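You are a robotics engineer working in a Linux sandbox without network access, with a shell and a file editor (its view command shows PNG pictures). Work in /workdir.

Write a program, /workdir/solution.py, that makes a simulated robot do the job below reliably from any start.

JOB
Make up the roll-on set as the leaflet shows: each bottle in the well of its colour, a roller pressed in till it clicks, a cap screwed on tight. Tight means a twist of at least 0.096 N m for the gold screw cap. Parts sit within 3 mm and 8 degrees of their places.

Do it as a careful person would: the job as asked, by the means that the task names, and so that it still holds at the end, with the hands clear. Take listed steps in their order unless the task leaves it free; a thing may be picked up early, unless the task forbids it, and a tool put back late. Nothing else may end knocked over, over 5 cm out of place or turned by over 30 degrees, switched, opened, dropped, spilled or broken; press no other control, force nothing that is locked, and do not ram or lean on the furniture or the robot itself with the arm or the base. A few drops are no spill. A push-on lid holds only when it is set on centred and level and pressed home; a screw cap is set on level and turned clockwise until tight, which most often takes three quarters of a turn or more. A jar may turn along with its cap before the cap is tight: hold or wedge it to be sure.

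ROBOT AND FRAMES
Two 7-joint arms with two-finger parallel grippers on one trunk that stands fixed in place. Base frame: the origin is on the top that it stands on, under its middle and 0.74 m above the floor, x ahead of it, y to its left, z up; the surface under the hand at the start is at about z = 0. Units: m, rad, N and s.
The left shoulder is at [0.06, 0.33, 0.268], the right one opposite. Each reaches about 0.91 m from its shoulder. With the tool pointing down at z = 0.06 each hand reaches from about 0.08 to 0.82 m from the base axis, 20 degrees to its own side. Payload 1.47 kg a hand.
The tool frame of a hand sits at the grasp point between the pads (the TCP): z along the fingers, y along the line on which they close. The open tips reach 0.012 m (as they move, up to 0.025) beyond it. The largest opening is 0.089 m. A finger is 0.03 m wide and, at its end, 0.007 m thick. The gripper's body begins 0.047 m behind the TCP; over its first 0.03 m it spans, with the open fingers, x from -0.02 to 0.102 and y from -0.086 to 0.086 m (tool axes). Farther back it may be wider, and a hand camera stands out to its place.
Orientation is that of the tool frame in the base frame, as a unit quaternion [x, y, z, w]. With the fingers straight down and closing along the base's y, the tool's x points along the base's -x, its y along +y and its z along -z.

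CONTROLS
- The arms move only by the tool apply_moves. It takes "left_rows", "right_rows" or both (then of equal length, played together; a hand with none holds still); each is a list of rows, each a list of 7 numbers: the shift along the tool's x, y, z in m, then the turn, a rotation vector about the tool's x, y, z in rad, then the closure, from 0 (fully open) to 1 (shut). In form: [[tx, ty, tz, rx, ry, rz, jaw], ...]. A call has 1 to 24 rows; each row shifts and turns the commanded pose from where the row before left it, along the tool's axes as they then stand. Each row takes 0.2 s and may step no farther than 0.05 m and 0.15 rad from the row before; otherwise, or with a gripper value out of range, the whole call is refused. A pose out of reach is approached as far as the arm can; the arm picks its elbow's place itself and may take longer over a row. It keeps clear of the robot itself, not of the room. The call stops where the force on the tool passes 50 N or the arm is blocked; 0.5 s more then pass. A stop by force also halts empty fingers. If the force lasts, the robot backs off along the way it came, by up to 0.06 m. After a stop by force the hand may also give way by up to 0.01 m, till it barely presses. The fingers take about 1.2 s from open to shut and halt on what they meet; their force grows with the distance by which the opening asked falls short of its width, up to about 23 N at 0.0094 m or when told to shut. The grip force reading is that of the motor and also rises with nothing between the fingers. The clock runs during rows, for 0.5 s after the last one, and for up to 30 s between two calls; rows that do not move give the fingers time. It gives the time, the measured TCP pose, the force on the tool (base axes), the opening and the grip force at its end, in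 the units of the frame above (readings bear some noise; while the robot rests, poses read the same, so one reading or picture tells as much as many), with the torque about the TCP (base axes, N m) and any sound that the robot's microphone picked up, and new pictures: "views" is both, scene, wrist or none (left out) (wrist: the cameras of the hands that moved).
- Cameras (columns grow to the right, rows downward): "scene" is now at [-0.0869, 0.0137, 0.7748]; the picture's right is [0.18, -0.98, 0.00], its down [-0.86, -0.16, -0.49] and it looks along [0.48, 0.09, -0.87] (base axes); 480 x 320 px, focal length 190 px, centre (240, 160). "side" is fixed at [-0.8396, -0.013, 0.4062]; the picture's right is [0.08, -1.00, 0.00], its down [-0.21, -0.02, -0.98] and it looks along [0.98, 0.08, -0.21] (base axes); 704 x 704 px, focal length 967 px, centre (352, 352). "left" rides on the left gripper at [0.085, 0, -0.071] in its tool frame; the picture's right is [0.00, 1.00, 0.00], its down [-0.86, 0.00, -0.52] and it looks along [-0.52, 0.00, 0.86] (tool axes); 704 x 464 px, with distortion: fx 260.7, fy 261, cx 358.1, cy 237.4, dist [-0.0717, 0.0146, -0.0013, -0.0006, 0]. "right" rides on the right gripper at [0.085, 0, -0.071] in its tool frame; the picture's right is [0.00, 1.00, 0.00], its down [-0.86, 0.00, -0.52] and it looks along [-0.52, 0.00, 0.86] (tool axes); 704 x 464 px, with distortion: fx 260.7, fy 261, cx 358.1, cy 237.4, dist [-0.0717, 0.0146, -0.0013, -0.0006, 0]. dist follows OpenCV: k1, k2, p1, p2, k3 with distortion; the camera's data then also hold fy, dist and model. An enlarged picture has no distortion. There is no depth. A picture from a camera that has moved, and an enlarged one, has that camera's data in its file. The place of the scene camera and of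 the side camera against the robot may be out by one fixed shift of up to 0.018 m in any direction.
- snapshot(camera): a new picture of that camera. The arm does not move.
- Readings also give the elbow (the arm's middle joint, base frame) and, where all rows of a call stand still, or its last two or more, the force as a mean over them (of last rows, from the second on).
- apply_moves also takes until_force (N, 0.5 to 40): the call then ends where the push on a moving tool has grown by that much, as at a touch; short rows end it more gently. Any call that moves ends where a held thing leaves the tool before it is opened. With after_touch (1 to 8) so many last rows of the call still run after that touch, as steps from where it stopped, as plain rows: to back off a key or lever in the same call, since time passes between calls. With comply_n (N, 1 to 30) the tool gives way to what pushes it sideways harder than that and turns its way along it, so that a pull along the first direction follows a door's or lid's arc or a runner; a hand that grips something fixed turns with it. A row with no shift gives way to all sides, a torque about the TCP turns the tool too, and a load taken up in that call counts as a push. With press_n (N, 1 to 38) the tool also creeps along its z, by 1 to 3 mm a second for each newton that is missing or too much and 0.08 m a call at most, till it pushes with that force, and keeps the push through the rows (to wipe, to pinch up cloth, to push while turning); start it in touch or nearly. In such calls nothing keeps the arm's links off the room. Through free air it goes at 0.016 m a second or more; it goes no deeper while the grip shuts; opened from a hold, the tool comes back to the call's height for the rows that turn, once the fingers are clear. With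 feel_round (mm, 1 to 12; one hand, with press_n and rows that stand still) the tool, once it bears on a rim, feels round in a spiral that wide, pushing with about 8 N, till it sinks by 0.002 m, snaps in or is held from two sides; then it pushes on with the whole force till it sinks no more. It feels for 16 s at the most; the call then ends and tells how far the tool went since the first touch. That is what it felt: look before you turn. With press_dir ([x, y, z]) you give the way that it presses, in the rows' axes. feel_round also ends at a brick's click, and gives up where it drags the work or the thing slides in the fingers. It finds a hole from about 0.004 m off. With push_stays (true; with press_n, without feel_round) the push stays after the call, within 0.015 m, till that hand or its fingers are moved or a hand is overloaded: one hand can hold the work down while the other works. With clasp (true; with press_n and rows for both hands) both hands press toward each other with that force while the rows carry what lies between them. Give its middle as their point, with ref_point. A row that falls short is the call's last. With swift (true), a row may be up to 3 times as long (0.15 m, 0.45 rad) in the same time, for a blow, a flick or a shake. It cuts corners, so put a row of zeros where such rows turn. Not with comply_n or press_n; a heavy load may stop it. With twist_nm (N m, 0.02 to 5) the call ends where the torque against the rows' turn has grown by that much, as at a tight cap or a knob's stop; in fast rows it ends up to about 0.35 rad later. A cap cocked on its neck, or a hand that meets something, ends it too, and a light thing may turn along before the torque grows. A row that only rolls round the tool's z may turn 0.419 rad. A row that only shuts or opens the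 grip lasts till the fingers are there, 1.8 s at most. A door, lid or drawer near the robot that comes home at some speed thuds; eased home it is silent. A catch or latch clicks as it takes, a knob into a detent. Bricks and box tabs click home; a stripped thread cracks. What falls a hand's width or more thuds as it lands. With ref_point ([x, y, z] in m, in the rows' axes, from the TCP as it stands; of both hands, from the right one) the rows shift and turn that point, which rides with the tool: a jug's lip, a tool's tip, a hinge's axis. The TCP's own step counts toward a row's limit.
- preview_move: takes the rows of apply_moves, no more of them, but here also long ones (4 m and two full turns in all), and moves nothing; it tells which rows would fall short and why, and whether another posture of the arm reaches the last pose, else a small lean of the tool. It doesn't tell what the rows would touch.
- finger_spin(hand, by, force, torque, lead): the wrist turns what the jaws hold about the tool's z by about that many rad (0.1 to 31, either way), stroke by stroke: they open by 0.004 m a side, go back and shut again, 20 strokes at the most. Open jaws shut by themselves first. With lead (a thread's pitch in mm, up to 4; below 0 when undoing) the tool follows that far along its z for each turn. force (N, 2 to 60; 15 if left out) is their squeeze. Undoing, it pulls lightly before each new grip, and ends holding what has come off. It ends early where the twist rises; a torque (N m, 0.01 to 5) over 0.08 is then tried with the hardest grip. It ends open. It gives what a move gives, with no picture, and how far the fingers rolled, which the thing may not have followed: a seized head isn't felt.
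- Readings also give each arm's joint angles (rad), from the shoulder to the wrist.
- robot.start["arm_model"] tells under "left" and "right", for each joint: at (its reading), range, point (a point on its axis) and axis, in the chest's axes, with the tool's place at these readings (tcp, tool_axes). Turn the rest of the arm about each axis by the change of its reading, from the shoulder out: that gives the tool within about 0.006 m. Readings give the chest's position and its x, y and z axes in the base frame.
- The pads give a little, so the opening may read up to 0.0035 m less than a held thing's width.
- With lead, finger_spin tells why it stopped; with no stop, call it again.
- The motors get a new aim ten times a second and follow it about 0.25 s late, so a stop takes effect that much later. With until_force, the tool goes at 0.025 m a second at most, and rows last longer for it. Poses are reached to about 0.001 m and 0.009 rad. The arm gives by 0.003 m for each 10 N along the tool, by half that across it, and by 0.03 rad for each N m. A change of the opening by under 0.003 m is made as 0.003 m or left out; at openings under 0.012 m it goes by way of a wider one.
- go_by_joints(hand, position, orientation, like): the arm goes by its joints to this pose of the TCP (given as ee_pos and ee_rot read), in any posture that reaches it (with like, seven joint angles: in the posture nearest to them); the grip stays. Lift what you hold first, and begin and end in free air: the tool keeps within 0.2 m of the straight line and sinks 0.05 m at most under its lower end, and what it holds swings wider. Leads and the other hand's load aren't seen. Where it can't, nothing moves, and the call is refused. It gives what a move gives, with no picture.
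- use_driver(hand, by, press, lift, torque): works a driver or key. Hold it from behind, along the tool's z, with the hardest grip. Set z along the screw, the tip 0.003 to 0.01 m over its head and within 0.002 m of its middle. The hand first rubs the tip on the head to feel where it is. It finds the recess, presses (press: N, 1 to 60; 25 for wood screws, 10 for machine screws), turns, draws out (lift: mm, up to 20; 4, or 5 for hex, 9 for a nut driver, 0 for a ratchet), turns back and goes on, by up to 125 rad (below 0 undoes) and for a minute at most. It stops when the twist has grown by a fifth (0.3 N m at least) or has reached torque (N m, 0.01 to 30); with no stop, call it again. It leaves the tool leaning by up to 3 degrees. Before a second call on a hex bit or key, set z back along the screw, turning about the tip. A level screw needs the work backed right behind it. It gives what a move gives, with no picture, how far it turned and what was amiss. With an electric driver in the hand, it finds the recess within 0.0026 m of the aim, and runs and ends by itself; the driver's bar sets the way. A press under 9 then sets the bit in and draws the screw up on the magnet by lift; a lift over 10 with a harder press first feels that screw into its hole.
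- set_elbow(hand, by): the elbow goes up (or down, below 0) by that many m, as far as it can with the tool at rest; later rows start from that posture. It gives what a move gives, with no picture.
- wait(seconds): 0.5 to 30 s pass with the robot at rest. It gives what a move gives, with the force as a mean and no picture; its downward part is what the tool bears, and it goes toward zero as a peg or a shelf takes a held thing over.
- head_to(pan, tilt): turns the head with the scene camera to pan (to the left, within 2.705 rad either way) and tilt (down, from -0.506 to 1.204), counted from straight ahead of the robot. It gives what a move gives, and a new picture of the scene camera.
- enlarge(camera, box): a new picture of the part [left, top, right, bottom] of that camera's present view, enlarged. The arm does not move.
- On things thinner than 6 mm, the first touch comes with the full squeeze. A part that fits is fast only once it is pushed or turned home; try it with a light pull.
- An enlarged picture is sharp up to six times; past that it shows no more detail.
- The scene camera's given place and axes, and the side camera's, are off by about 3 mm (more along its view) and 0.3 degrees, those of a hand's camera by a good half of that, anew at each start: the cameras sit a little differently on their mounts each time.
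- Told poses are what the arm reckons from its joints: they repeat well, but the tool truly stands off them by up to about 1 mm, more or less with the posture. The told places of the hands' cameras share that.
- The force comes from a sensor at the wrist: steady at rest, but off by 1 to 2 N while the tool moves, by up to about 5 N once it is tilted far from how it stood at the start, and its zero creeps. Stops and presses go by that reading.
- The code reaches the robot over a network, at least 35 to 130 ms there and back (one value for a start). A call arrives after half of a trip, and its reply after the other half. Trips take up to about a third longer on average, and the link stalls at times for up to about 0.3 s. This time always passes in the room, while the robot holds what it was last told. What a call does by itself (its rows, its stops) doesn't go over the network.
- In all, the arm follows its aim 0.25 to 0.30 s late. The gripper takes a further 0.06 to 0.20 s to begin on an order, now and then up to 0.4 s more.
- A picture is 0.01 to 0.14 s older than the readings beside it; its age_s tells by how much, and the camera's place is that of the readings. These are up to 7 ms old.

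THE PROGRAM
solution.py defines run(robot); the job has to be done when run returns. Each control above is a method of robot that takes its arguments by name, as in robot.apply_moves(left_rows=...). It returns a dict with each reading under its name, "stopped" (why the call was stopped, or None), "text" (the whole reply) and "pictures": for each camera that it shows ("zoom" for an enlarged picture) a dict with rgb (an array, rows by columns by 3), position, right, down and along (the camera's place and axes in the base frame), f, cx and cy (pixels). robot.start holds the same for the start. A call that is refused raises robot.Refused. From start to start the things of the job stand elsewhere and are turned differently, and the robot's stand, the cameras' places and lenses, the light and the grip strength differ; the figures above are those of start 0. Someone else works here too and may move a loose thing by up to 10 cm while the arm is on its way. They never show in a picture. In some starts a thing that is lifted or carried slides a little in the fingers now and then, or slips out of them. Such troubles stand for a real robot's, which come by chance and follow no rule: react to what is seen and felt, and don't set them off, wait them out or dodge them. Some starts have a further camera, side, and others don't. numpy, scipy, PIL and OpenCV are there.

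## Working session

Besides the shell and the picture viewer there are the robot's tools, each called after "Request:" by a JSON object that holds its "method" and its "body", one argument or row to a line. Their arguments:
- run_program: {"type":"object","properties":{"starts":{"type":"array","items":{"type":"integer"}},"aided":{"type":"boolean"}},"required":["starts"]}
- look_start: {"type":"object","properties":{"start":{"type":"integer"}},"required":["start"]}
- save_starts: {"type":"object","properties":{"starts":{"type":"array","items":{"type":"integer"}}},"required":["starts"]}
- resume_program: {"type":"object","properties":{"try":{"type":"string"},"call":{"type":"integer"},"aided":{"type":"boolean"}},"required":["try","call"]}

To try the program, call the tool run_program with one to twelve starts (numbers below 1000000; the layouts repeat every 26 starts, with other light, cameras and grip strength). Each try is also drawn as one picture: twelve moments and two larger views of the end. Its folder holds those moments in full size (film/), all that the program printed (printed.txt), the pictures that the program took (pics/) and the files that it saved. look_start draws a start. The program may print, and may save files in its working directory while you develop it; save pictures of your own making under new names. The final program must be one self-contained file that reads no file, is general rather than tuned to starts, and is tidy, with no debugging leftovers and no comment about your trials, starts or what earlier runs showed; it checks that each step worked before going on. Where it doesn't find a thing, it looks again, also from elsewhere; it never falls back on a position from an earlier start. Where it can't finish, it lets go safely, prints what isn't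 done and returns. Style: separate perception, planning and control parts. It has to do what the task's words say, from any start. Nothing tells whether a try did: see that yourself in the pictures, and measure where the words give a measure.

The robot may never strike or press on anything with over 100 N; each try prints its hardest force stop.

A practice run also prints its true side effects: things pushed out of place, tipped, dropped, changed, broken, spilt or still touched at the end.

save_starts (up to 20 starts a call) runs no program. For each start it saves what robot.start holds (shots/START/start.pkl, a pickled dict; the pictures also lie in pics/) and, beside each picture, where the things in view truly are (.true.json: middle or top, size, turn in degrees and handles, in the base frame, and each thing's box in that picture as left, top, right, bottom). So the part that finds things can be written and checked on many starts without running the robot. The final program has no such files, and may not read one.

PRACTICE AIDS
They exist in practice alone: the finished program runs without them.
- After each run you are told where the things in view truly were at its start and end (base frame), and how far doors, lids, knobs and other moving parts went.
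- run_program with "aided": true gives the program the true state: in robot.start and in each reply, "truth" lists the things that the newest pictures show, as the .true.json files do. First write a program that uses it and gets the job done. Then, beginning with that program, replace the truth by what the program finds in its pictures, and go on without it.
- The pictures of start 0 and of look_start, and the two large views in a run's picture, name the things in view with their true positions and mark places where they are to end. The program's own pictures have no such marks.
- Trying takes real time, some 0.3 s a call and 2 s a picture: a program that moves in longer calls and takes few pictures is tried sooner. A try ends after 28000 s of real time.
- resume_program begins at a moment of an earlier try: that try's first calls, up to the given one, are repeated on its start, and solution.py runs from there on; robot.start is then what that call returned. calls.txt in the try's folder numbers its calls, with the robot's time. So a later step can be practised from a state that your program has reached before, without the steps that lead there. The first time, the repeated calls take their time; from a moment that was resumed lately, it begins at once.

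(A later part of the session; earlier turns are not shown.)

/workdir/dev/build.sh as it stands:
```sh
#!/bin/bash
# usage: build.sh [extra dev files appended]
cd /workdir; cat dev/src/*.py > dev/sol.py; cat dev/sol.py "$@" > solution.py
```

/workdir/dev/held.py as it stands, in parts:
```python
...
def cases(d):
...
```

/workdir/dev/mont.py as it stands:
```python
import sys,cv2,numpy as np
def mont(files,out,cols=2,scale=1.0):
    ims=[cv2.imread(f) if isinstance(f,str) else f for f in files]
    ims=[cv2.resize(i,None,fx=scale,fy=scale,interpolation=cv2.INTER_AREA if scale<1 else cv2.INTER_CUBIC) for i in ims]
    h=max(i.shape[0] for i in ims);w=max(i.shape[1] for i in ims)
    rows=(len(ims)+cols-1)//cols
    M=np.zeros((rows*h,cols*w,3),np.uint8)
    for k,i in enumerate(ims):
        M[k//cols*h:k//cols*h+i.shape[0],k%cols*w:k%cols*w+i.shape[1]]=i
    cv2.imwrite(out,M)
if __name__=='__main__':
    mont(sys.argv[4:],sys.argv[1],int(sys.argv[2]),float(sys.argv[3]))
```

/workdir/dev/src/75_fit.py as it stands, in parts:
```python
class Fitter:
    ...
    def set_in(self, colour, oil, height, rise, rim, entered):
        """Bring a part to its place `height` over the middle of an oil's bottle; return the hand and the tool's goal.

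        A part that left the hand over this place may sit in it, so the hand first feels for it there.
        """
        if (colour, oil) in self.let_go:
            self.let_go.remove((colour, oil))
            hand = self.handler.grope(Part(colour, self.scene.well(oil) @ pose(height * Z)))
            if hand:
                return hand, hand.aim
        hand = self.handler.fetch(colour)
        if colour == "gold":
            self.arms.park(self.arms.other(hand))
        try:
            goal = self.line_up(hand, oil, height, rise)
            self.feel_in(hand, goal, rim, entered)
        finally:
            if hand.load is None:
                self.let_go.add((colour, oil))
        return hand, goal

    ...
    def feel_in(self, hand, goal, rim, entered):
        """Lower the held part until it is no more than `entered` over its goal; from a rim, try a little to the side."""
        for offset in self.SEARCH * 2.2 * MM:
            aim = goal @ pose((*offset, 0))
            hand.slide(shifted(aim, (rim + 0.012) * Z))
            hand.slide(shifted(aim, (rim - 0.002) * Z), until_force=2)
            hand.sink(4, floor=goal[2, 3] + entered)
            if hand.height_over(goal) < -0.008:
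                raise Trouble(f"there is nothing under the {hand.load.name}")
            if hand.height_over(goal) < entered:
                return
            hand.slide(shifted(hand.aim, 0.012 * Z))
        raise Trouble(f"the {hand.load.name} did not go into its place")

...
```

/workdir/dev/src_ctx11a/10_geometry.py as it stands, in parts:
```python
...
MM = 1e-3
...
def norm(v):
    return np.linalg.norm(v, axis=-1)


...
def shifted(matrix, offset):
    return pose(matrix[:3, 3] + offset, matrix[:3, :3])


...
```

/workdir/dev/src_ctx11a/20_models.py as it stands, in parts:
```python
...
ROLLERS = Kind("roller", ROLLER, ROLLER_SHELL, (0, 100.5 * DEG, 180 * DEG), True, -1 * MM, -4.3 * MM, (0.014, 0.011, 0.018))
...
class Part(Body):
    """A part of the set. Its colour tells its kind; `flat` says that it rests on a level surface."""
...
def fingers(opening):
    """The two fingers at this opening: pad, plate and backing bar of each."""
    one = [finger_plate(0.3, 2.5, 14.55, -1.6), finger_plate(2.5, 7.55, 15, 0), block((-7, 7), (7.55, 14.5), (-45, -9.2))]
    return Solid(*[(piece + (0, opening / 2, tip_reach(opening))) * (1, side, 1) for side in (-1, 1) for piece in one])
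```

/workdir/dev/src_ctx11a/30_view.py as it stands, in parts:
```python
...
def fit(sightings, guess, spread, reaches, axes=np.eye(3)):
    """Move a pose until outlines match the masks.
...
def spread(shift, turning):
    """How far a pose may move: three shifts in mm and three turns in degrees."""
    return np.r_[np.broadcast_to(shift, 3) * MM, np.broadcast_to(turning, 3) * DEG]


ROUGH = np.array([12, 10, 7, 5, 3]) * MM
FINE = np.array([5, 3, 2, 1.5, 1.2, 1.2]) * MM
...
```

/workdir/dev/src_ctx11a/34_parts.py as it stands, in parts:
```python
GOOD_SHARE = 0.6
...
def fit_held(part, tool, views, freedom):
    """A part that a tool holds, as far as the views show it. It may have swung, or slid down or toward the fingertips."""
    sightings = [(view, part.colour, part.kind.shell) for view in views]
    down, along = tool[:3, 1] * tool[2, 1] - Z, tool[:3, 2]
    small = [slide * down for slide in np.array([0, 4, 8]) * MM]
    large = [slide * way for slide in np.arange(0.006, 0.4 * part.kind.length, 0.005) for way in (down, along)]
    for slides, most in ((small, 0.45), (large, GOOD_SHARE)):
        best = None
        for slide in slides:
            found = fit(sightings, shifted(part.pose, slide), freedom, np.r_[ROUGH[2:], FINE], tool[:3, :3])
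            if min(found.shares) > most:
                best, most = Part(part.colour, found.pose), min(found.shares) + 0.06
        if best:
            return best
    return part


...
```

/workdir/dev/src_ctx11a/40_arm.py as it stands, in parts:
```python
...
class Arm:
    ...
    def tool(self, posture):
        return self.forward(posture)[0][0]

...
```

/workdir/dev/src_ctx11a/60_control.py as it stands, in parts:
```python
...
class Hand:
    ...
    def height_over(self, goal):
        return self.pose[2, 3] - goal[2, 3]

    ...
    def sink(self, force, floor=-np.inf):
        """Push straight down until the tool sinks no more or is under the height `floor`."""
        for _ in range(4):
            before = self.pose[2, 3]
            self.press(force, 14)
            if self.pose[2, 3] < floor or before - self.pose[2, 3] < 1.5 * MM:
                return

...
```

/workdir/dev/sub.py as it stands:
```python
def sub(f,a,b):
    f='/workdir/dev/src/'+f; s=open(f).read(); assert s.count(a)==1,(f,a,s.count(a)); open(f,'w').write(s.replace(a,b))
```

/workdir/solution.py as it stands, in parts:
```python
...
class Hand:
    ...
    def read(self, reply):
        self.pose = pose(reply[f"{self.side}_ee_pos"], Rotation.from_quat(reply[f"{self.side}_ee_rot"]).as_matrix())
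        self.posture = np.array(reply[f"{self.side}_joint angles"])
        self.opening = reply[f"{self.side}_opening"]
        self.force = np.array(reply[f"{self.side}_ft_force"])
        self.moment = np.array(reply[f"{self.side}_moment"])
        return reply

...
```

View /workdir/dev/m1.png

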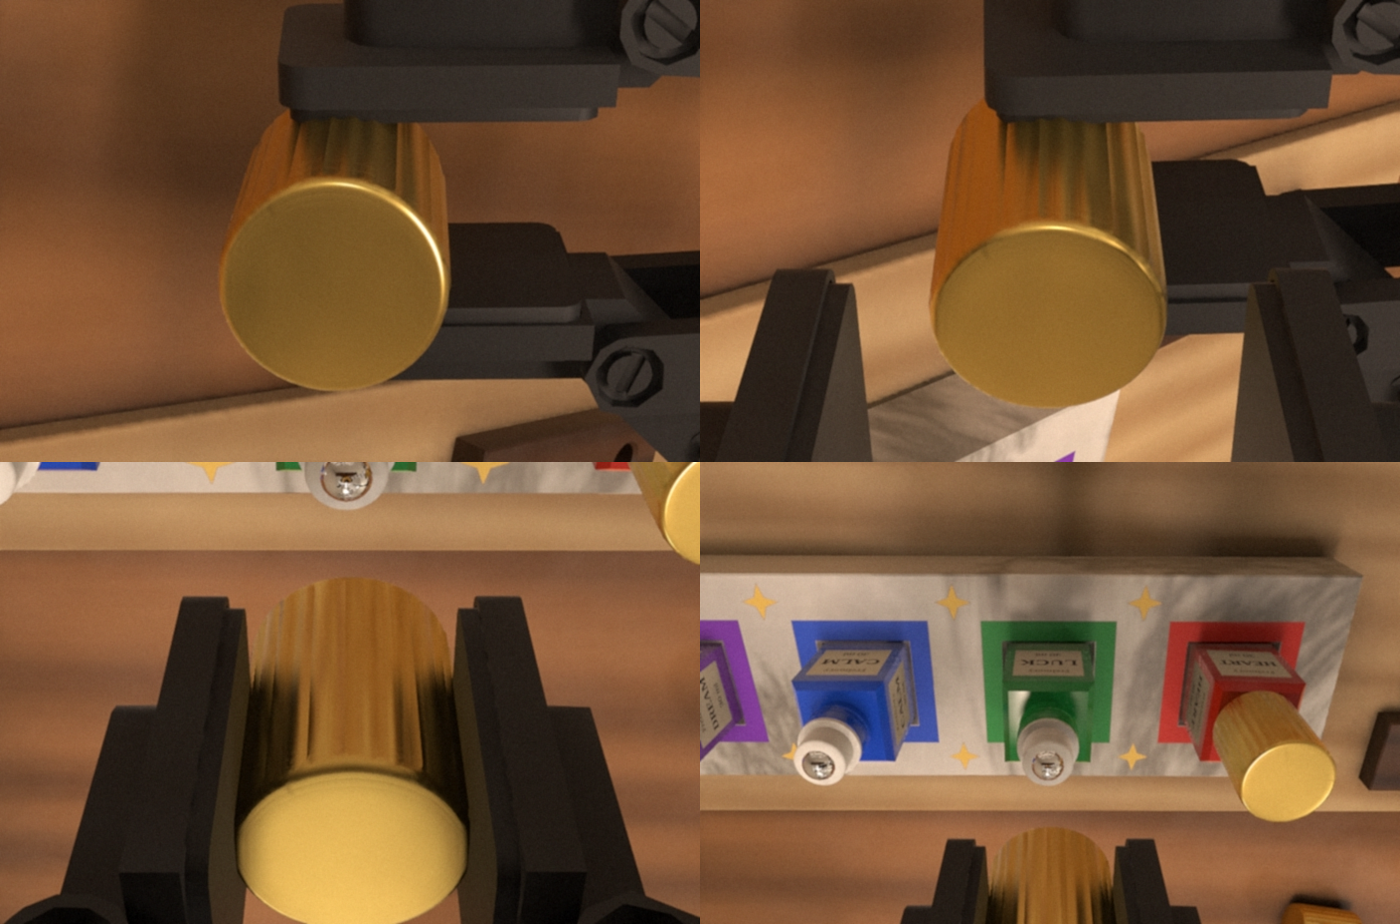

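```bash
cd /workdir/dev; cat held.py; grep -l "held" t*.py; ls ../runs/*/held.pkl | wc -l; nproc
```

```text
from data import *
import os
def cases(d):
    d='/workdir/runs/'+d
    H=pickle.load(open(d+'/held.pkl','rb')); files=sorted(glob.glob(d+'/pics/*_zoom.json'),key=lambda f:int(os.path.basename(f).split('_')[0]))
    J=[json.load(open(f)) for f in files]; k=0; out=[]
    for h in H:
        own=[s for s in OTHER if np.allclose(h['poses'][s],h['tool'])][0]
        passing=norm(h['poses']['left'][:3,3]-h['poses']['right'][:3,3])<0.15
        s=OTHER[own] if passing else own; eye=(h['poses'][s]@CAMERA_MOUNT)[:3,3]
        while norm(np.array(J[k]['position'])-eye)>0.0015: k+=1
        v=view(files[k][:-4]+'png',Camera(*h['cams'][s])); v.file=files[k]; k+=1
        v.screens=[Body('f',fingers(h['openings'][x]),h['poses'][x]) for x in ([own,s] if passing else [own])]
        h['view']=v; h['passing']=passing; h['all']=(out[-1]['all'] if h['views']==2 else [])+[v]; h['run']=d.split('/')[-1]; out.append(h)
    return out
t31.py
t32.py
t33.py
t35.py
t45.py
t46.py
77
2
```

```bash
cd /workdir/dev; cat t45.py; cat data.py | head -30
```

```text
from data import *
import re,ast
cases=[]
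for d in sorted(glob.glob('/workdir/runs/0*')):
    if not glob.glob(d+'/ckpt_*.pkl') or not glob.glob(d+'/trace.txt'): continue
    prev={}
    for l in open(d+'/trace.txt'):
        w=l.split(); n=int(w[0]); s=w[3]; r=l.split('->')[1]; g=re.findall(r'\[[^\]]*\]',r); q=np.array(ast.literal_eval(g[1])); rest=r.split(']',3)[3].split(None,1)
        if w[2]=='go_by_joints' and s in prev and len(rest)>1 and 'held' in rest[1]:
            st=pickle.load(open(glob.glob(d+'/ckpt_*.pkl')[0],'rb')); A=Arm(st['start']['arm_model'][s],np.array(st['start']['chest position']))
            b=np.array(ast.literal_eval(re.findall(r"'like': (\[[^\]]*\])",l)[0])); a=prev[s]; i=np.abs(b-a).argmax(); sh=(q-a)[i]/(b-a)[i]
            Ta,Tb,T,Tl=map(A.tool,(a,b,q,a+sh*(b-a))); D=Tb[:3,3]-Ta[:3,3]; u=(T[:3,3]-Ta[:3,3])@D/(D@D)
            print(d[-11:],n,s,'share %.2f'%sh,'\n a',a,'\n q',q,'\n b',b)
            print('  line share %.2f'%u,'off line',((T[:3,3]-Ta[:3,3]-u*D)*1e3).round(),'off joint path',((T[:3,3]-Tl[:3,3])*1e3).round(),'len %.2f'%norm(D))
            print('  z axes a',Ta[:3,2].round(2),'q',T[:3,2].round(2),'lin',Tl[:3,2].round(2),'b',Tb[:3,2].round(2))
            print('  up in tool a',Ta[2,:3].round(2),'q',T[2,:3].round(2),'lin',Tl[2,:3].round(2),'b',Tb[2,:3].round(2))
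            print('  rot a->q',rotation_between(Ta,T).round(2),'a->b',rotation_between(Ta,Tb).round(2),'a->lin',rotation_between(Ta,Tl).round(2))
        prev[s]=q
import sys,glob,json,pickle; sys.path.insert(0,'/workdir/dev')
from sol import *
from vtools import load
from mont import mont
np.set_printoptions(precision=4,suppress=True,linewidth=200)
def folder(n): return [f for f in sorted(glob.glob(f'/workdir/runs/0*_start{n}')) if f.split('/')[-1][:3] in ('009','010','011')][0]
def survey(n):
    d=folder(n); L=pickle.load(open(d+'/log.pkl','rb'))
    files=[f for f in sorted(glob.glob(d+'/pics/*.png')) if '/000_' not in f]
    assert len(files)==len(L['log']),(len(files),len(L['log']))
    return L['things'],[dict(kind=e[0],side=e[1],file=f,thing=e[3] if len(e)>3 else None) for f,e in zip(files,L['log'])]
def view(f,cam=None): return View(load(f),cam or Camera())
def true_frames(things):
    stand=[t for t in things if 'stand' in t['name']][0]; leaf=[t for t in things if 'leaflet' in t['name']][0]
    B=pose(np.array(stand['centre'])*(1,1,0),turn(Z,45*DEG))
    LR=turn(Z,(leaf['yaw']+180)*DEG); L=pose(np.array(leaf['centre'])*(1,1,0)+LR@(0,0.0965,0),LR)
    return B,L
def bgr(v): return v.rgb[:,:,::-1].copy()

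def overlay(v,items,im=None,col=(0,255,0),s=1):
    im=cv2.resize(bgr(v),None,fx=s,fy=s,interpolation=cv2.INTER_CUBIC) if im is None else im
    for solid,at in items:
        p,px,n=outline(v,solid,at,140)
        for q in px[v.shows(px)]: cv2.circle(im,tuple(((q+0.5)*s*16-8).astype(int)),10,col,-1,cv2.LINE_AA,4)
    return im
PAINT={'red':(0,0,255),'green':(0,255,0),'blue':(255,0,0),'purple':(255,0,255),'gold':(0,255,255),'pale':(255,255,255),'black':(90,90,0)}
def painted(v):
    im=bgr(v)//3
    for c in ('pale','black','gold','red','green','blue','purple'): im[v.mask(c)>0]=PAINT[c]
    return im
```

```bash
cd /workdir/dev; cat > t47.py <<'E'
from held import *
import sys
def new_fit(part, tool, views, freedom):
    sightings = [(view, part.colour, part.kind.shell) for view in views]
    down, along = tool[:3, 1] * tool[2, 1] - Z, tool[:3, 2]
    small = [slide * down for slide in np.array([0, 4, 8]) * MM]
    large = [slide * way for slide in np.arange(0.006, 0.4 * part.kind.length, 0.005) for way in (down, along, -along)]
    for slides, most in ((small, 0.45), (large, GOOD_SHARE)):
        best = None
        for slide in slides:
            found = fit(sightings, shifted(part.pose, slide), freedom, np.r_[ROUGH[2:], FINE], tool[:3, :3])
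            if min(found.shares) > most:
                best, most = Part(part.colour, found.pose), min(found.shares) + 0.06
        if best:
            return best
    return part
def new2(part, tool, views, freedom):
    sightings = [(view, part.colour, part.kind.shell) for view in views]
    down, along = tool[:3, 1] * tool[2, 1] - Z, tool[:3, 2]
    small = [slide * down for slide in np.array([0, 4, 8]) * MM]+[-0.005*along]
    large = [slide * way for slide in np.arange(0.006, 0.4 * part.kind.length, 0.005) for way in (down, along, -along)]
    for slides, most in ((small, 0.45), (large, GOOD_SHARE)):
        best = None
        for slide in slides:
            found = fit(sightings, shifted(part.pose, slide), freedom, np.r_[ROUGH[2:], FINE], tool[:3, :3])
            if min(found.shares) > most:
                best, most = Part(part.colour, found.pose), min(found.shares) + 0.06
        if best:
            return best
    return part
runs=sys.argv[1:]; res={}
for r in runs:
    try: C=cases(r)
    except Exception as e: print(r,'ERR',e); continue
    for h in C:
        if h['passing'] or not h['truth']: continue
        A=h['tool'][:3,:3]; t=np.array(h['truth']['centre'])
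        if norm(t-h['pose'][:3,3])>0.012: continue
        tz=(t-h['pose'][:3,3])@A[:,2]
        for s in ('as is',-7,-10):
            prior=Part(h['colour'],h['pose'] if s=='as is' else shifted(h['pose'],(tz-s*MM)*A[:,2]))
            if s!='as is' and prior.kind is ROLLERS: continue
            e=[((f(prior,h['tool'],h['all'],spread((0.5,0.3,2),(0.5,1,0.5))).centre-t)@A*1e3) for f in (fit_held,new_fit,new2)]
            res.setdefault((prior.kind.name,s),[]).append(e)
            if s=='as is' and (norm(e[0]-e[1])>0.3 or norm(e[0]-e[2])>0.3): print(r,h['n'],prior.name,np.round(e,1).tolist(),flush=True)
for k,v in res.items():
    v=np.abs(np.array(v)); print(k,len(v),'dz>3:',(v[:,:,2]>3).sum(0),'median',np.median(v[:,:,2],0).round(1),'max',v[:,:,2].max(0).round(1),'max x',v[:,:,0].max(0).round(1))
E
export OMP_NUM_THREADS=1 OPENBLAS_NUM_THREADS=1; ./build.sh; cd ../runs; A=$(ls -d 047_* 054_start175); B=$(ls -d 051_* 053_start137 054_start147); cd ../dev; (timeout 560 python t47.py $A > /tmp/a.out 2>&1 & timeout 560 python t47.py $B > /tmp/b.out 2>&1; wait); cat /tmp/a.out /tmp/b.out
```

```text
054_start175 524 gold cap [[1.9, 0.0, 6.5], [1.2, 0.2, -1.1], [1.1, 0.2, -1.0]]
('bottle', 'as is') 52 dz>3: [0 0 0] median [0.5 0.5 0.5] max [2.2 2.2 2.2] max x [1.7 1.7 1.7]
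('bottle', -7) 52 dz>3: [8 0 0] median [0.8 0.7 0.7] max [7.  2.1 2. ] max x [2. 2. 2.]
('bottle', -10) 52 dz>3: [51  1  0] median [10.   0.6  0.6] max [10.   3.2  1.9] max x [1.8 1.9 1.9]
('roller', 'as is') 52 dz>3: [0 0 0] median [1. 1. 1.] max [2.5 2.5 2.5] max x [1.7 1.7 1.7]
('cap', 'as is') 55 dz>3: [1 0 0] median [0.4 0.4 0.4] max [6.5 1.6 1.6] max x [1.9 1.6 1.6]
('cap', -7) 55 dz>3: [3 2 1] median [0.6 0.6 0.6] max [7. 7. 7.] max x [1.9 1.8 1.8]
('cap', -10) 55 dz>3: [47  6  0] median [10.   0.5  0.5] max [10.  10.   2.2] max x [2.1 2.1 1.7]
051_start111 ERR list index out of range
051_start89 ERR list index out of range
('bottle', 'as is') 48 dz>3: [0 0 0] median [0.5 0.5 0.5] max [1.8 1.8 1.8] max x [2.2 2.2 2.2]
('bottle', -7) 48 dz>3: [6 1 0] median [0.7 0.7 0.5] max [7.  7.  2.1] max x [2.5 2.5 2.3]
('bottle', -10) 48 dz>3: [48  1  0] median [10.   0.5  0.5] max [10. 10.  2.] max x [2.5 2.5 2.1]
('roller', 'as is') 48 dz>3: [1 1 1] median [1.1 1.1 1.1] max [3.6 3.6 3.6] max x [2.3 2.3 2.3]
('cap', 'as is') 48 dz>3: [0 0 0] median [0.5 0.5 0.5] max [1.4 1.4 1.4] max x [1.5 1.5 1.5]
('cap', -7) 48 dz>3: [0 0 0] median [0.7 0.7 0.7] max [1.7 1.7 1.7] max x [1.8 1.8 1.8]
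('cap', -10) 48 dz>3: [39  4  0] median [10.   0.7  0.7] max [10.   3.5  1.7] max x [2.3 2.3 1.7]
```

```bash
cd /workdir/dev; sed -i 's/^runs=sys.argv.*/if __name__!="__main__": sys.argv=sys.argv[:1]\nruns=sys.argv[1:]; res={}/' t47.py; cat > t48.py <<'E'
import sys
runs=sys.argv[1:]
from t47 import *
runs=sys.orig_argv[2:]; res={}
for r in runs:
    try: C=cases(r)
    except Exception as e: print(r,'ERR',e); continue
    for h in C:
        if not h['passing'] or not h['truth']: continue
        A=h['tool'][:3,:3]; t=np.array(h['truth']['centre'])
        if norm(t-h['pose'][:3,3])>0.025: continue
        prior=Part(h['colour'],h['pose'])
        e=[((f(prior,h['tool'],h['all'],spread((2.5,1.5,2.5),(1,6,1))).centre-t)@A*1e3) for f in (fit_held,new2)]
        res.setdefault((prior.kind.name,h['views']),[]).append(e)
        if norm(e[0]-e[1])>0.8: print(r,h['n'],prior.name,h['views'],np.round(e,1).tolist(),flush=True)
for k,v in res.items():
    v=norm(np.array(v)); print(k,len(v),'>2.5:',(v>2.5).sum(0),'median',np.median(v,0).round(2),'max',v.max(0).round(1))
E
export OMP_NUM_THREADS=1 OPENBLAS_NUM_THREADS=1; cd ../runs; A=$(ls -d 047_* 054_start175); B=$(ls -d 051_* 053_start137 054_start147); cd ../dev; (timeout 560 python t48.py $A > /tmp/a.out 2>&1 & timeout 560 python t48.py $B > /tmp/b.out 2>&1; wait); cat /tmp/a.out /tmp/b.out
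```

```text
('bottle', 1) 31 >2.5: [0 0] median [1.04 1.04] max [2.3 2.3]
('bottle', 2) 31 >2.5: [0 0] median [0.98 0.98] max [2.1 2.1]
('roller', 1) 50 >2.5: [13 13] median [2.19 2.19] max [4.1 4.1]
('roller', 2) 50 >2.5: [1 1] median [1.44 1.44] max [2.5 2.5]
('cap', 1) 53 >2.5: [3 3] median [1.46 1.46] max [4.3 4.3]
('cap', 2) 53 >2.5: [3 3] median [1.12 1.12] max [3.7 3.7]
051_start111 ERR list index out of range
051_start89 ERR list index out of range
('roller', 1) 48 >2.5: [9 9] median [2.07 2.07] max [3.7 3.7]
('roller', 2) 48 >2.5: [2 2] median [1.48 1.48] max [2.5 2.5]
('cap', 1) 45 >2.5: [2 2] median [1.81 1.81] max [3. 3.]
('cap', 2) 45 >2.5: [1 1] median [1.49 1.49] max [3. 3.]
('bottle', 1) 27 >2.5: [1 1] median [1.15 1.15] max [3. 3.]
('bottle', 2) 27 >2.5: [0 0] median [0.91 0.91] max [1.9 1.9]
```

```bash
cd /workdir/dev; python - <<'E'
from sub import sub
sub('34_parts.py','''It may have swung, or slid down or toward the fingertips."""''','''It may have swung, or slid down or along the fingers."""''')
sub('34_parts.py','''    small = [slide * down for slide in np.array([0, 4, 8]) * MM]
    large = [slide * way for slide in np.arange(0.006, 0.4 * part.kind.length, 0.005) for way in (down, along)]
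''','''    small = [0 * down, 0.004 * down, 0.008 * down, -0.005 * along]
    large = [slide * way for slide in np.arange(0.006, 0.4 * part.kind.length, 0.005) for way in (down, along, -along)]
''')
sub('75_fit.py','''            if hand.height_over(goal) < -0.008:
                raise''','''            if hand.height_over(goal) < -0.004:  # the part may have slid back between the fingers
                hand.sink(4)
            if hand.height_over(goal) < -0.02:
                raise''')
E
sed -n 48,66p src/75_fit.py; dev=1; ./ev.sh 053_start147 200 | grep -B8 -A8 "nothing under"
```

```text
        held = fit_held(hand.held(), hand.pose, [view], spread((0.5, 0.3, 2), (0.5, 1, 0.5)))
        hand.load = Part(held.colour, inverse(hand.pose) @ held.pose)
        view = hand.zoom(scene.well(colour)[:3, 3], 0.075)
        view.screens = [hand.fingers(), held, *scene.fitted()]
        found = refine_stand([view], scene.board, scene.wells, close=True)
        if sorted(found.shares)[-2] < GOOD_SHARE:
            raise Trouble("the stand is not where it was")
        well = found.pose @ inverse(scene.board) @ scene.well(colour)
        scene.board = pose(found.pose[:3, 3] * (1, 1, 0), frame(Z, found.pose[:3, 0]))
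        return min(tools(pose(well[:3, 3], scene.board[:3, :3])), key=lambda other: norm(rotation_between(tool, other)))

    def feel_in(self, hand, goal, rim, entered):
        """Lower the held part until it is no more than `entered` over its goal; from a rim, try a little to the side."""
        for offset in self.SEARCH * 2.2 * MM:
            aim = goal @ pose((*offset, 0))
            hand.slide(shifted(aim, (rim + 0.012) * Z))
            hand.slide(shifted(aim, (rim - 0.002) * Z), until_force=2)
            hand.sink(4, floor=goal[2, 3] + entered)
            if hand.height_over(goal) < -0.004:  # the part may have slid back between the fingers
#644 t874 r1378 surveyed
#752 t919 r1496 surveyed
#752 t919 r1496   NOT AS THOUGHT flipped
#752 t919 r1497  pick gold cap left fit [0.259 0.302 0.04 ] tilt 8 flat 0 cost 0.7 open 38 pitch 0 lean 8 back 0.08 
#783 t947 r1543 surveyed
#888 t992 r1658 surveyed
#888 t992 r1658   NOT AS THOUGHT flipped
#888 t992 r1659  pick gold cap left pass [0.277 0.201 0.016] tilt 108 flat 0 cost 2.4 open 38 pitch 90 lean 18 back 0.08 
#926 t1057 r1733 SETBACK there is nothing under the gold cap ['attempt', 'screw_cap', 'set_in', 'feel_in', 'feel_in']
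#930 t1062 r1741  lay down gold cap
#933 t1067 r1751   refused go_by_joints it found no way there; nothing moved
#934 t1068 r1752   refused go_by_joints it found no way there; nothing moved
#935 t1069 r1754   refused go_by_joints it found no way there; nothing moved
#935 t1069 r1754   refused go_by_joints it found no way there; nothing moved
#935 t1069 r1754   refused go_by_joints it found no way there; nothing moved
#935 t1069 r1755   refused go_by_joints it found no way there; nothing moved
#935 t1069 r1755   refused go_by_joints it found no way there; nothing moved
```

```bash
cd /workdir; ls runs/054_start186 runs/054_start186/film | head -60; awk '$1>=500 && $1<=560' runs/054_start186/trace.txt | sed -E "s/\[[-0-9., ]{40,}\] (\[[^]]*\] [0-9.]+)/\1/" | cut -c1-210; grep -n "^#53[0-9]" runs/054_start186/events.txt | cut -c1-400; ls runs/054_start186/pics | grep png | awk -F_ '$1>=540 && $1<=600' | tr '\n' ' '
```

```text
runs/054_start186:
calls.txt
ckpt_126.pkl
ckpt_135.pkl
ckpt_178.pkl
ckpt_199.pkl
ckpt_240.pkl
ckpt_306.pkl
ckpt_318.pkl
ckpt_355.pkl
ckpt_396.pkl
ckpt_438.pkl
ckpt_478.pkl
ckpt_539.pkl
ckpt_55.pkl
ckpt_613.pkl
ckpt_660.pkl
ckpt_700.pkl
ckpt_71.pkl
ckpt_772.pkl
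events.txt
film
film.png
held.pkl
pics
printed.txt
solution.py
trace.txt

runs/054_start186/film:
00_0s.png
01_49s.png
02_99s.png
03_139s.png
04_227s.png
05_353s.png
06_544s.png
07_737s.png
08_1003s.png
09_1232s.png
10_1641s.png
11_2002s.png
500 741.3 apply_moves left {'left_rows': [0.0, -0.0, -0.055, 0.0, 0.0, 0.0, 3, 0.59]} -> [0.3018, 0.2554, 0.1485] [0.0, -0.6, -0.3] 0.036 
501 744.8 go_by_joints left {'position': [0.355, 0.278, 0.33], 'like': [-0.331, -0.664, 0.354, 2.288, 0.216, 1.489, 2.902]} -> [0.3551, 0.2779, 0.33] [0.0, -0.7, -0.2] 0.036 
502 746.3 go_by_joints left {'position': [0.355, 0.382, 0.33], 'like': [-0.68, -0.664, 0.354, 2.288, 0.216, 1.489, 2.902]} -> [0.3549, 0.3825, 0.33] [-0.2, -0.5, 0.0] 0.036 
503 748.1 go_by_joints right {'position': [0.333, 0.211, 0.183], 'like': [1.185, 0.23, -0.089, 2.102, -1.737, 0.281, 1.066]} -> [0.333, 0.211, 0.1832] [-0.6, 0.4, 0.0] 0.0252 
504 749.8 go_by_joints right {'position': [0.391, 0.178, 0.203], 'like': [1.154, 0.216, -0.077, 2.055, -1.154, 0.517, 1.317]} -> [0.3916, 0.1772, 0.2033] [0.3, 1.0, 0.0] 0.0252 
505 751.3 go_by_joints right {'position': [0.388, 0.128, 0.188], 'like': [1.124, 0.203, -0.065, 2.009, -0.571, 0.754, 1.568]} -> [0.3886, 0.1274, 0.1881] [0.9, 0.6, 0.0] 0.0252 
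506 752.5 go_by_joints right {'position': [0.36, 0.114, 0.178], 'like': [1.109, 0.196, -0.059, 1.985, -0.28, 0.872, 1.693]} -> [0.3602, 0.114, 0.1788] [0.5, 0.4, -0.5] 0.0252 
507 753.7 go_by_joints right {'position': [0.317, 0.112, 0.176], 'like': [1.094, 0.189, -0.053, 1.962, 0.012, 0.991, 1.818]} -> [0.3171, 0.1118, 0.1769] [0.3, 0.6, -0.9] 0.0252 
510 755.1 apply_moves right {'right_rows': [0.0008, 0.0004, 0.0107, -0.0018, 0.009, -0.0004, 1, 1.0]} -> [0.3173, 0.1113, 0.1654] [0.5, 0.3, -0.6] 0.0252 
511 756.3 apply_moves right {'right_rows': [0.0, 0.0, 0.0, 0.0, 0.0, 0.0, 1, 0.58]} -> [0.3172, 0.1113, 0.1655] [0.6, 0.3, -0.5] 0.0376 
513 759.2 apply_moves left {'left_rows': [0.0, 0.0, 0.0, 0.0, 0.0, 0.0, 1, 0.46]} -> [0.3551, 0.3818, 0.33] [-0.2, -0.5, 0.1] 0.048 
515 762.0 apply_moves right {'right_rows': [0.0, 0.0, 0.0, 0.0, 0.0, 0.0, 1, 0.44]} -> [0.3172, 0.1113, 0.1654] [0.6, 0.3, -0.6] 0.0496 
516 763.3 apply_moves right {'right_rows': [-0.0, 0.0, -0.06, 0.0, 0.0, 0.0, 3, 0.44]} -> [0.3173, 0.1108, 0.2258] [0.4, 0.4, -0.7] 0.0492 
517 764.9 go_by_joints left {'position': [0.449, 0.308, 0.32], 'like': [-0.246, -0.316, 0.258, 2.087, 0.081, 1.361, 2.342]} -> [0.4489, 0.3067, 0.3203] [-0.3, -0.4, -0.1] 0.048 
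519 769.3 go_by_joints right {'position': [0.181, 0.038, 0.32], 'like': [1.27, -0.31, -0.015, 2.093, -0.005, 1.359, -1.102]} -> [0.1816, 0.0381, 0.3198] [0.5, 0.4, -0.5] 0.0496 
521 771.5 go_by_joints left {'position': [0.45, 0.308, 0.32], 'like': [-0.233, -0.311, 0.247, 2.083, 0.076, 1.361, 2.342]} -> [0.4502, 0.3077, 0.32] [-0.2, -0.9, -0.3] 0.048 
523 772.6 go_by_joints right {'position': [0.181, 0.039, 0.32], 'like': [1.252, -0.306, 0.001, 2.089, 0.0, 1.358, -1.102]} -> [0.1812, 0.0395, 0.3197] [0.6, 0.4, -0.9] 0.0496 
529 777.5 go_by_joints left {'position': [0.496, 0.219, 0.32], 'like': [0.245, -0.101, 0.003, 1.889, 0.0, 1.353, -0.538]} -> [0.4963, 0.2195, 0.3195] [-0.3, -0.2, -0.3] 0.048 
532 782.1 go_by_joints right {'position': [0.27, -0.007, 0.32], 'like': [0.98, -0.318, 0.014, 2.1, 0.004, 1.36, 1.778]} -> [0.2698, -0.0072, 0.3198] [0.1, 0.6, -0.5] 0.0492 
540 786.3 apply_moves left {'left_rows': [0.0, 0.0, 0.0, 0.0, 0.0, 0.0, 1, 0.46]} -> [0.4962, 0.2196, 0.3197] [-0.3, -0.2, -0.4] 0.048 
541 792.4 go_by_joints right {'position': [0.32, -0.18, 0.33], 'like': [1.029, -0.664, -0.354, 2.287, -0.216, 1.489, -2.902]} -> [0.3201, -0.1802, 0.3302] [0.4, 0.2, -0.6] 0.0496 
542 794.1 go_by_joints left {'position': [0.318, 0.112, 0.2], 'like': [0.627, -0.423, 0.069, 2.533, 0.033, 1.031, -0.898]} -> [0.3168, 0.1121, 0.2005] [0.0, -0.2, -0.2] 0.048 
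543 795.1 apply_moves left {'left_rows': [-0.0, -0.0, 0.03, 0.0, 0.0, 0.0, 2, 0.46]} -> [0.3178, 0.1123, 0.1705] [-0.1, 0.2, -0.1] 0.048 
544 797.8 apply_moves left {'left_rows': [0.0, 0.0, 0.05, 0.0, 0.0, 0.0, 3, 0.46], 'until_force': 4} -> [0.3174, 0.112, 0.12] [-0.2, -0.4, -0.2] 0.048 
545 799.2 apply_moves left {'left_rows': [0.0, 0.0, 0.0, 0.0, 0.0, 0.0, 1, 1.0]} -> [0.3172, 0.1118, 0.1199] [-0.3, -0.4, -0.1] 0.0256 
546 800.5 apply_moves left {'left_rows': [0.0, 0.0, 0.0, 0.0, 0.0, 0.0, 1, 0.6]} -> [0.3172, 0.1118, 0.1199] [-0.3, -0.5, -0.1] 0.0355 
547 801.3 apply_moves left {'left_rows': [-0.0, -0.0, 0.0, -0.0, 0.0, -0.0, 1, 0.6]} -> [0.3172, 0.1118, 0.1199] [-0.1, -0.4, -0.1] 0.0355 
548 863.4 finger_spin left {'by': 15.079644737231, 'torque': 0.14, 'lead': 3.0} -> [0.3165, 0.1129, 0.1195] [-0.2, -0.1, -0.3] 0.0389 
549 864.8 apply_moves left {'left_rows': [0.0, 0.0, 0.0, 0.0, 0.0, 0.0, 1, 1.0]} -> [0.3165, 0.1129, 0.1195] [-0.2, -0.2, -0.2] 0.0252 
550 865.6 apply_moves left {'left_rows': [0.0, 0.0, 0.0, 0.0, -0.0, 0.04, 1, 1.0]} -> [0.3165, 0.1129, 0.1195] [-0.1, -0.2, 0.0] 0.0252 
551 866.5 apply_moves left {'left_rows': [0.0, 0.0, 0.0, -0.0, -0.0, 0.04, 1, 1.0]} -> [0.3165, 0.1129, 0.1195] [-0.4, 0.0, -0.2] 0.0252 
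552 867.3 apply_moves left {'left_rows': [0.0, 0.0, 0.0, -0.0, 0.0, 0.04, 1, 1.0]} -> [0.3164, 0.1128, 0.1195] [-0.4, -0.4, 0.1] 0.0252 
553 868.2 apply_moves left {'left_rows': [0.0, 0.0, 0.0, -0.0, 0.0, 0.04, 1, 1.0]} -> [0.3164, 0.1128, 0.1195] [-0.3, 0.0, -0.2] 0.0252 
554 869.1 apply_moves left {'left_rows': [0.0, 0.0, 0.0, -0.0, 0.0, 0.04, 1, 1.0]} -> [0.3165, 0.1129, 0.1195] [-0.1, -0.4, -0.1] 0.0252 
555 870.0 apply_moves left {'left_rows': [0.0, 0.0, 0.0, -0.0, -0.0, 0.04, 1, 1.0]} -> [0.3165, 0.1129, 0.1195] [-0.2, -0.4, 0.0] 0.0252 
556 870.8 apply_moves left {'left_rows': [0.0, 0.0, 0.0, 0.0, 0.0, 0.04, 1, 1.0]} -> [0.3164, 0.1128, 0.1195] [-0.5, -0.3, 0.3] 0.0252 
557 871.7 apply_moves left {'left_rows': [0.0, 0.0, 0.0, 0.0, -0.0, 0.04, 1, 1.0]} -> [0.3164, 0.1128, 0.1195] [-0.1, -0.4, 0.1] 0.0252 
558 933.4 finger_spin left {'by': 15.079644737231, 'torque': 0.14, 'lead': 3.0} -> [0.3155, 0.1125, 0.1198] [0.0, 0.1, -0.4] 0.0389 
559 934.8 apply_moves left {'left_rows': [0.0, 0.0, 0.0, 0.0, 0.0, 0.0, 1, 1.0]} -> [0.3155, 0.1125, 0.1198] [-0.1, 0.1, -0.2] 0.0256 
560 935.8 apply_moves left {'left_rows': [0.0, 0.0, 0.0, 0.0, -0.0, 0.04, 1, 1.0]} -> [0.3155, 0.1125, 0.1198] [0.0, -0.4, -0.4] 0.0256 
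133:#539 t782 r1191 surveyed [('gold', [0.169, 0.141, 0.013], 90, 1), ('gold', [0.092, -0.045, 0.022], 90, 1)]
134:#539 t782 r1191 checkpoint 539 call 539
135:#539 t782 r1191 STEP screw_cap green
136:#539 t782 r1191  pick gold cap left fit [0.318 0.112 0.096] tilt 0 flat 0 cost 0.2 open 48 pitch 0 lean 0 back 0.08 
543_zoom.png 545_zoom.png 559_zoom.png 560_zoom.png 569_left.png 571_right.png 573_left.png 575_right.png 576_zoom.png 577_zoom.png 578_zoom.png 579_zoom.png 582_left.png 583_zoom.png 585_right.png 586_zoom.png 587_zoom.png 588_zoom.png 589_zoom.png 590_zoom.png 591_zoom.png 
```

```bash
cd /workdir; python - <<'E'
from PIL import Image
names=['573_left','575_right','582_left','585_right']
W=Image.new('RGB',(1408,928))
for i,n in enumerate(names):
    im=Image.open(f'/workdir/runs/054_start186/pics/{n}.png').convert('RGB'); W.paste(im,((i%2)*704,(i//2)*464))
W.save('/workdir/dev/m1.png')
E
```

```text
(no output)
```

View /workdir/dev/m1.png

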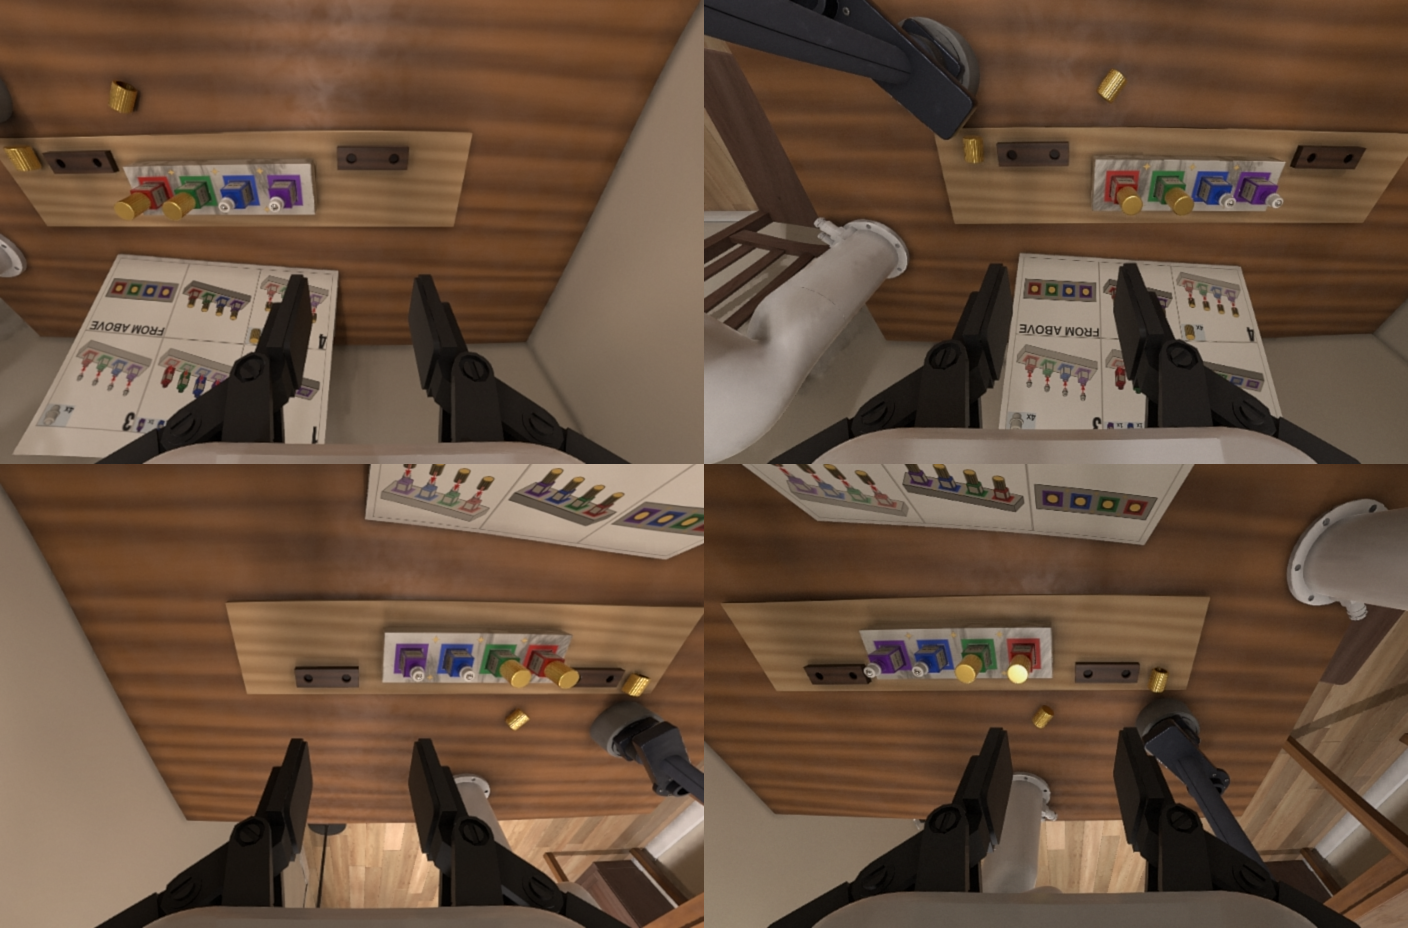

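```bash
cd /workdir/dev; python - <<'E'
from sub import sub
sub('75_fit.py','''            if hand:
                return hand, hand.aim
''','''            if hand:
                goal = hand.aim
                hand.sink(4)
                return hand, goal
''')
E
./build.sh dev/log.py dev/full.py dev/inject.py; python -c "import ast;ast.parse(open('/workdir/solution.py').read())"
```

```text
(no output)
```

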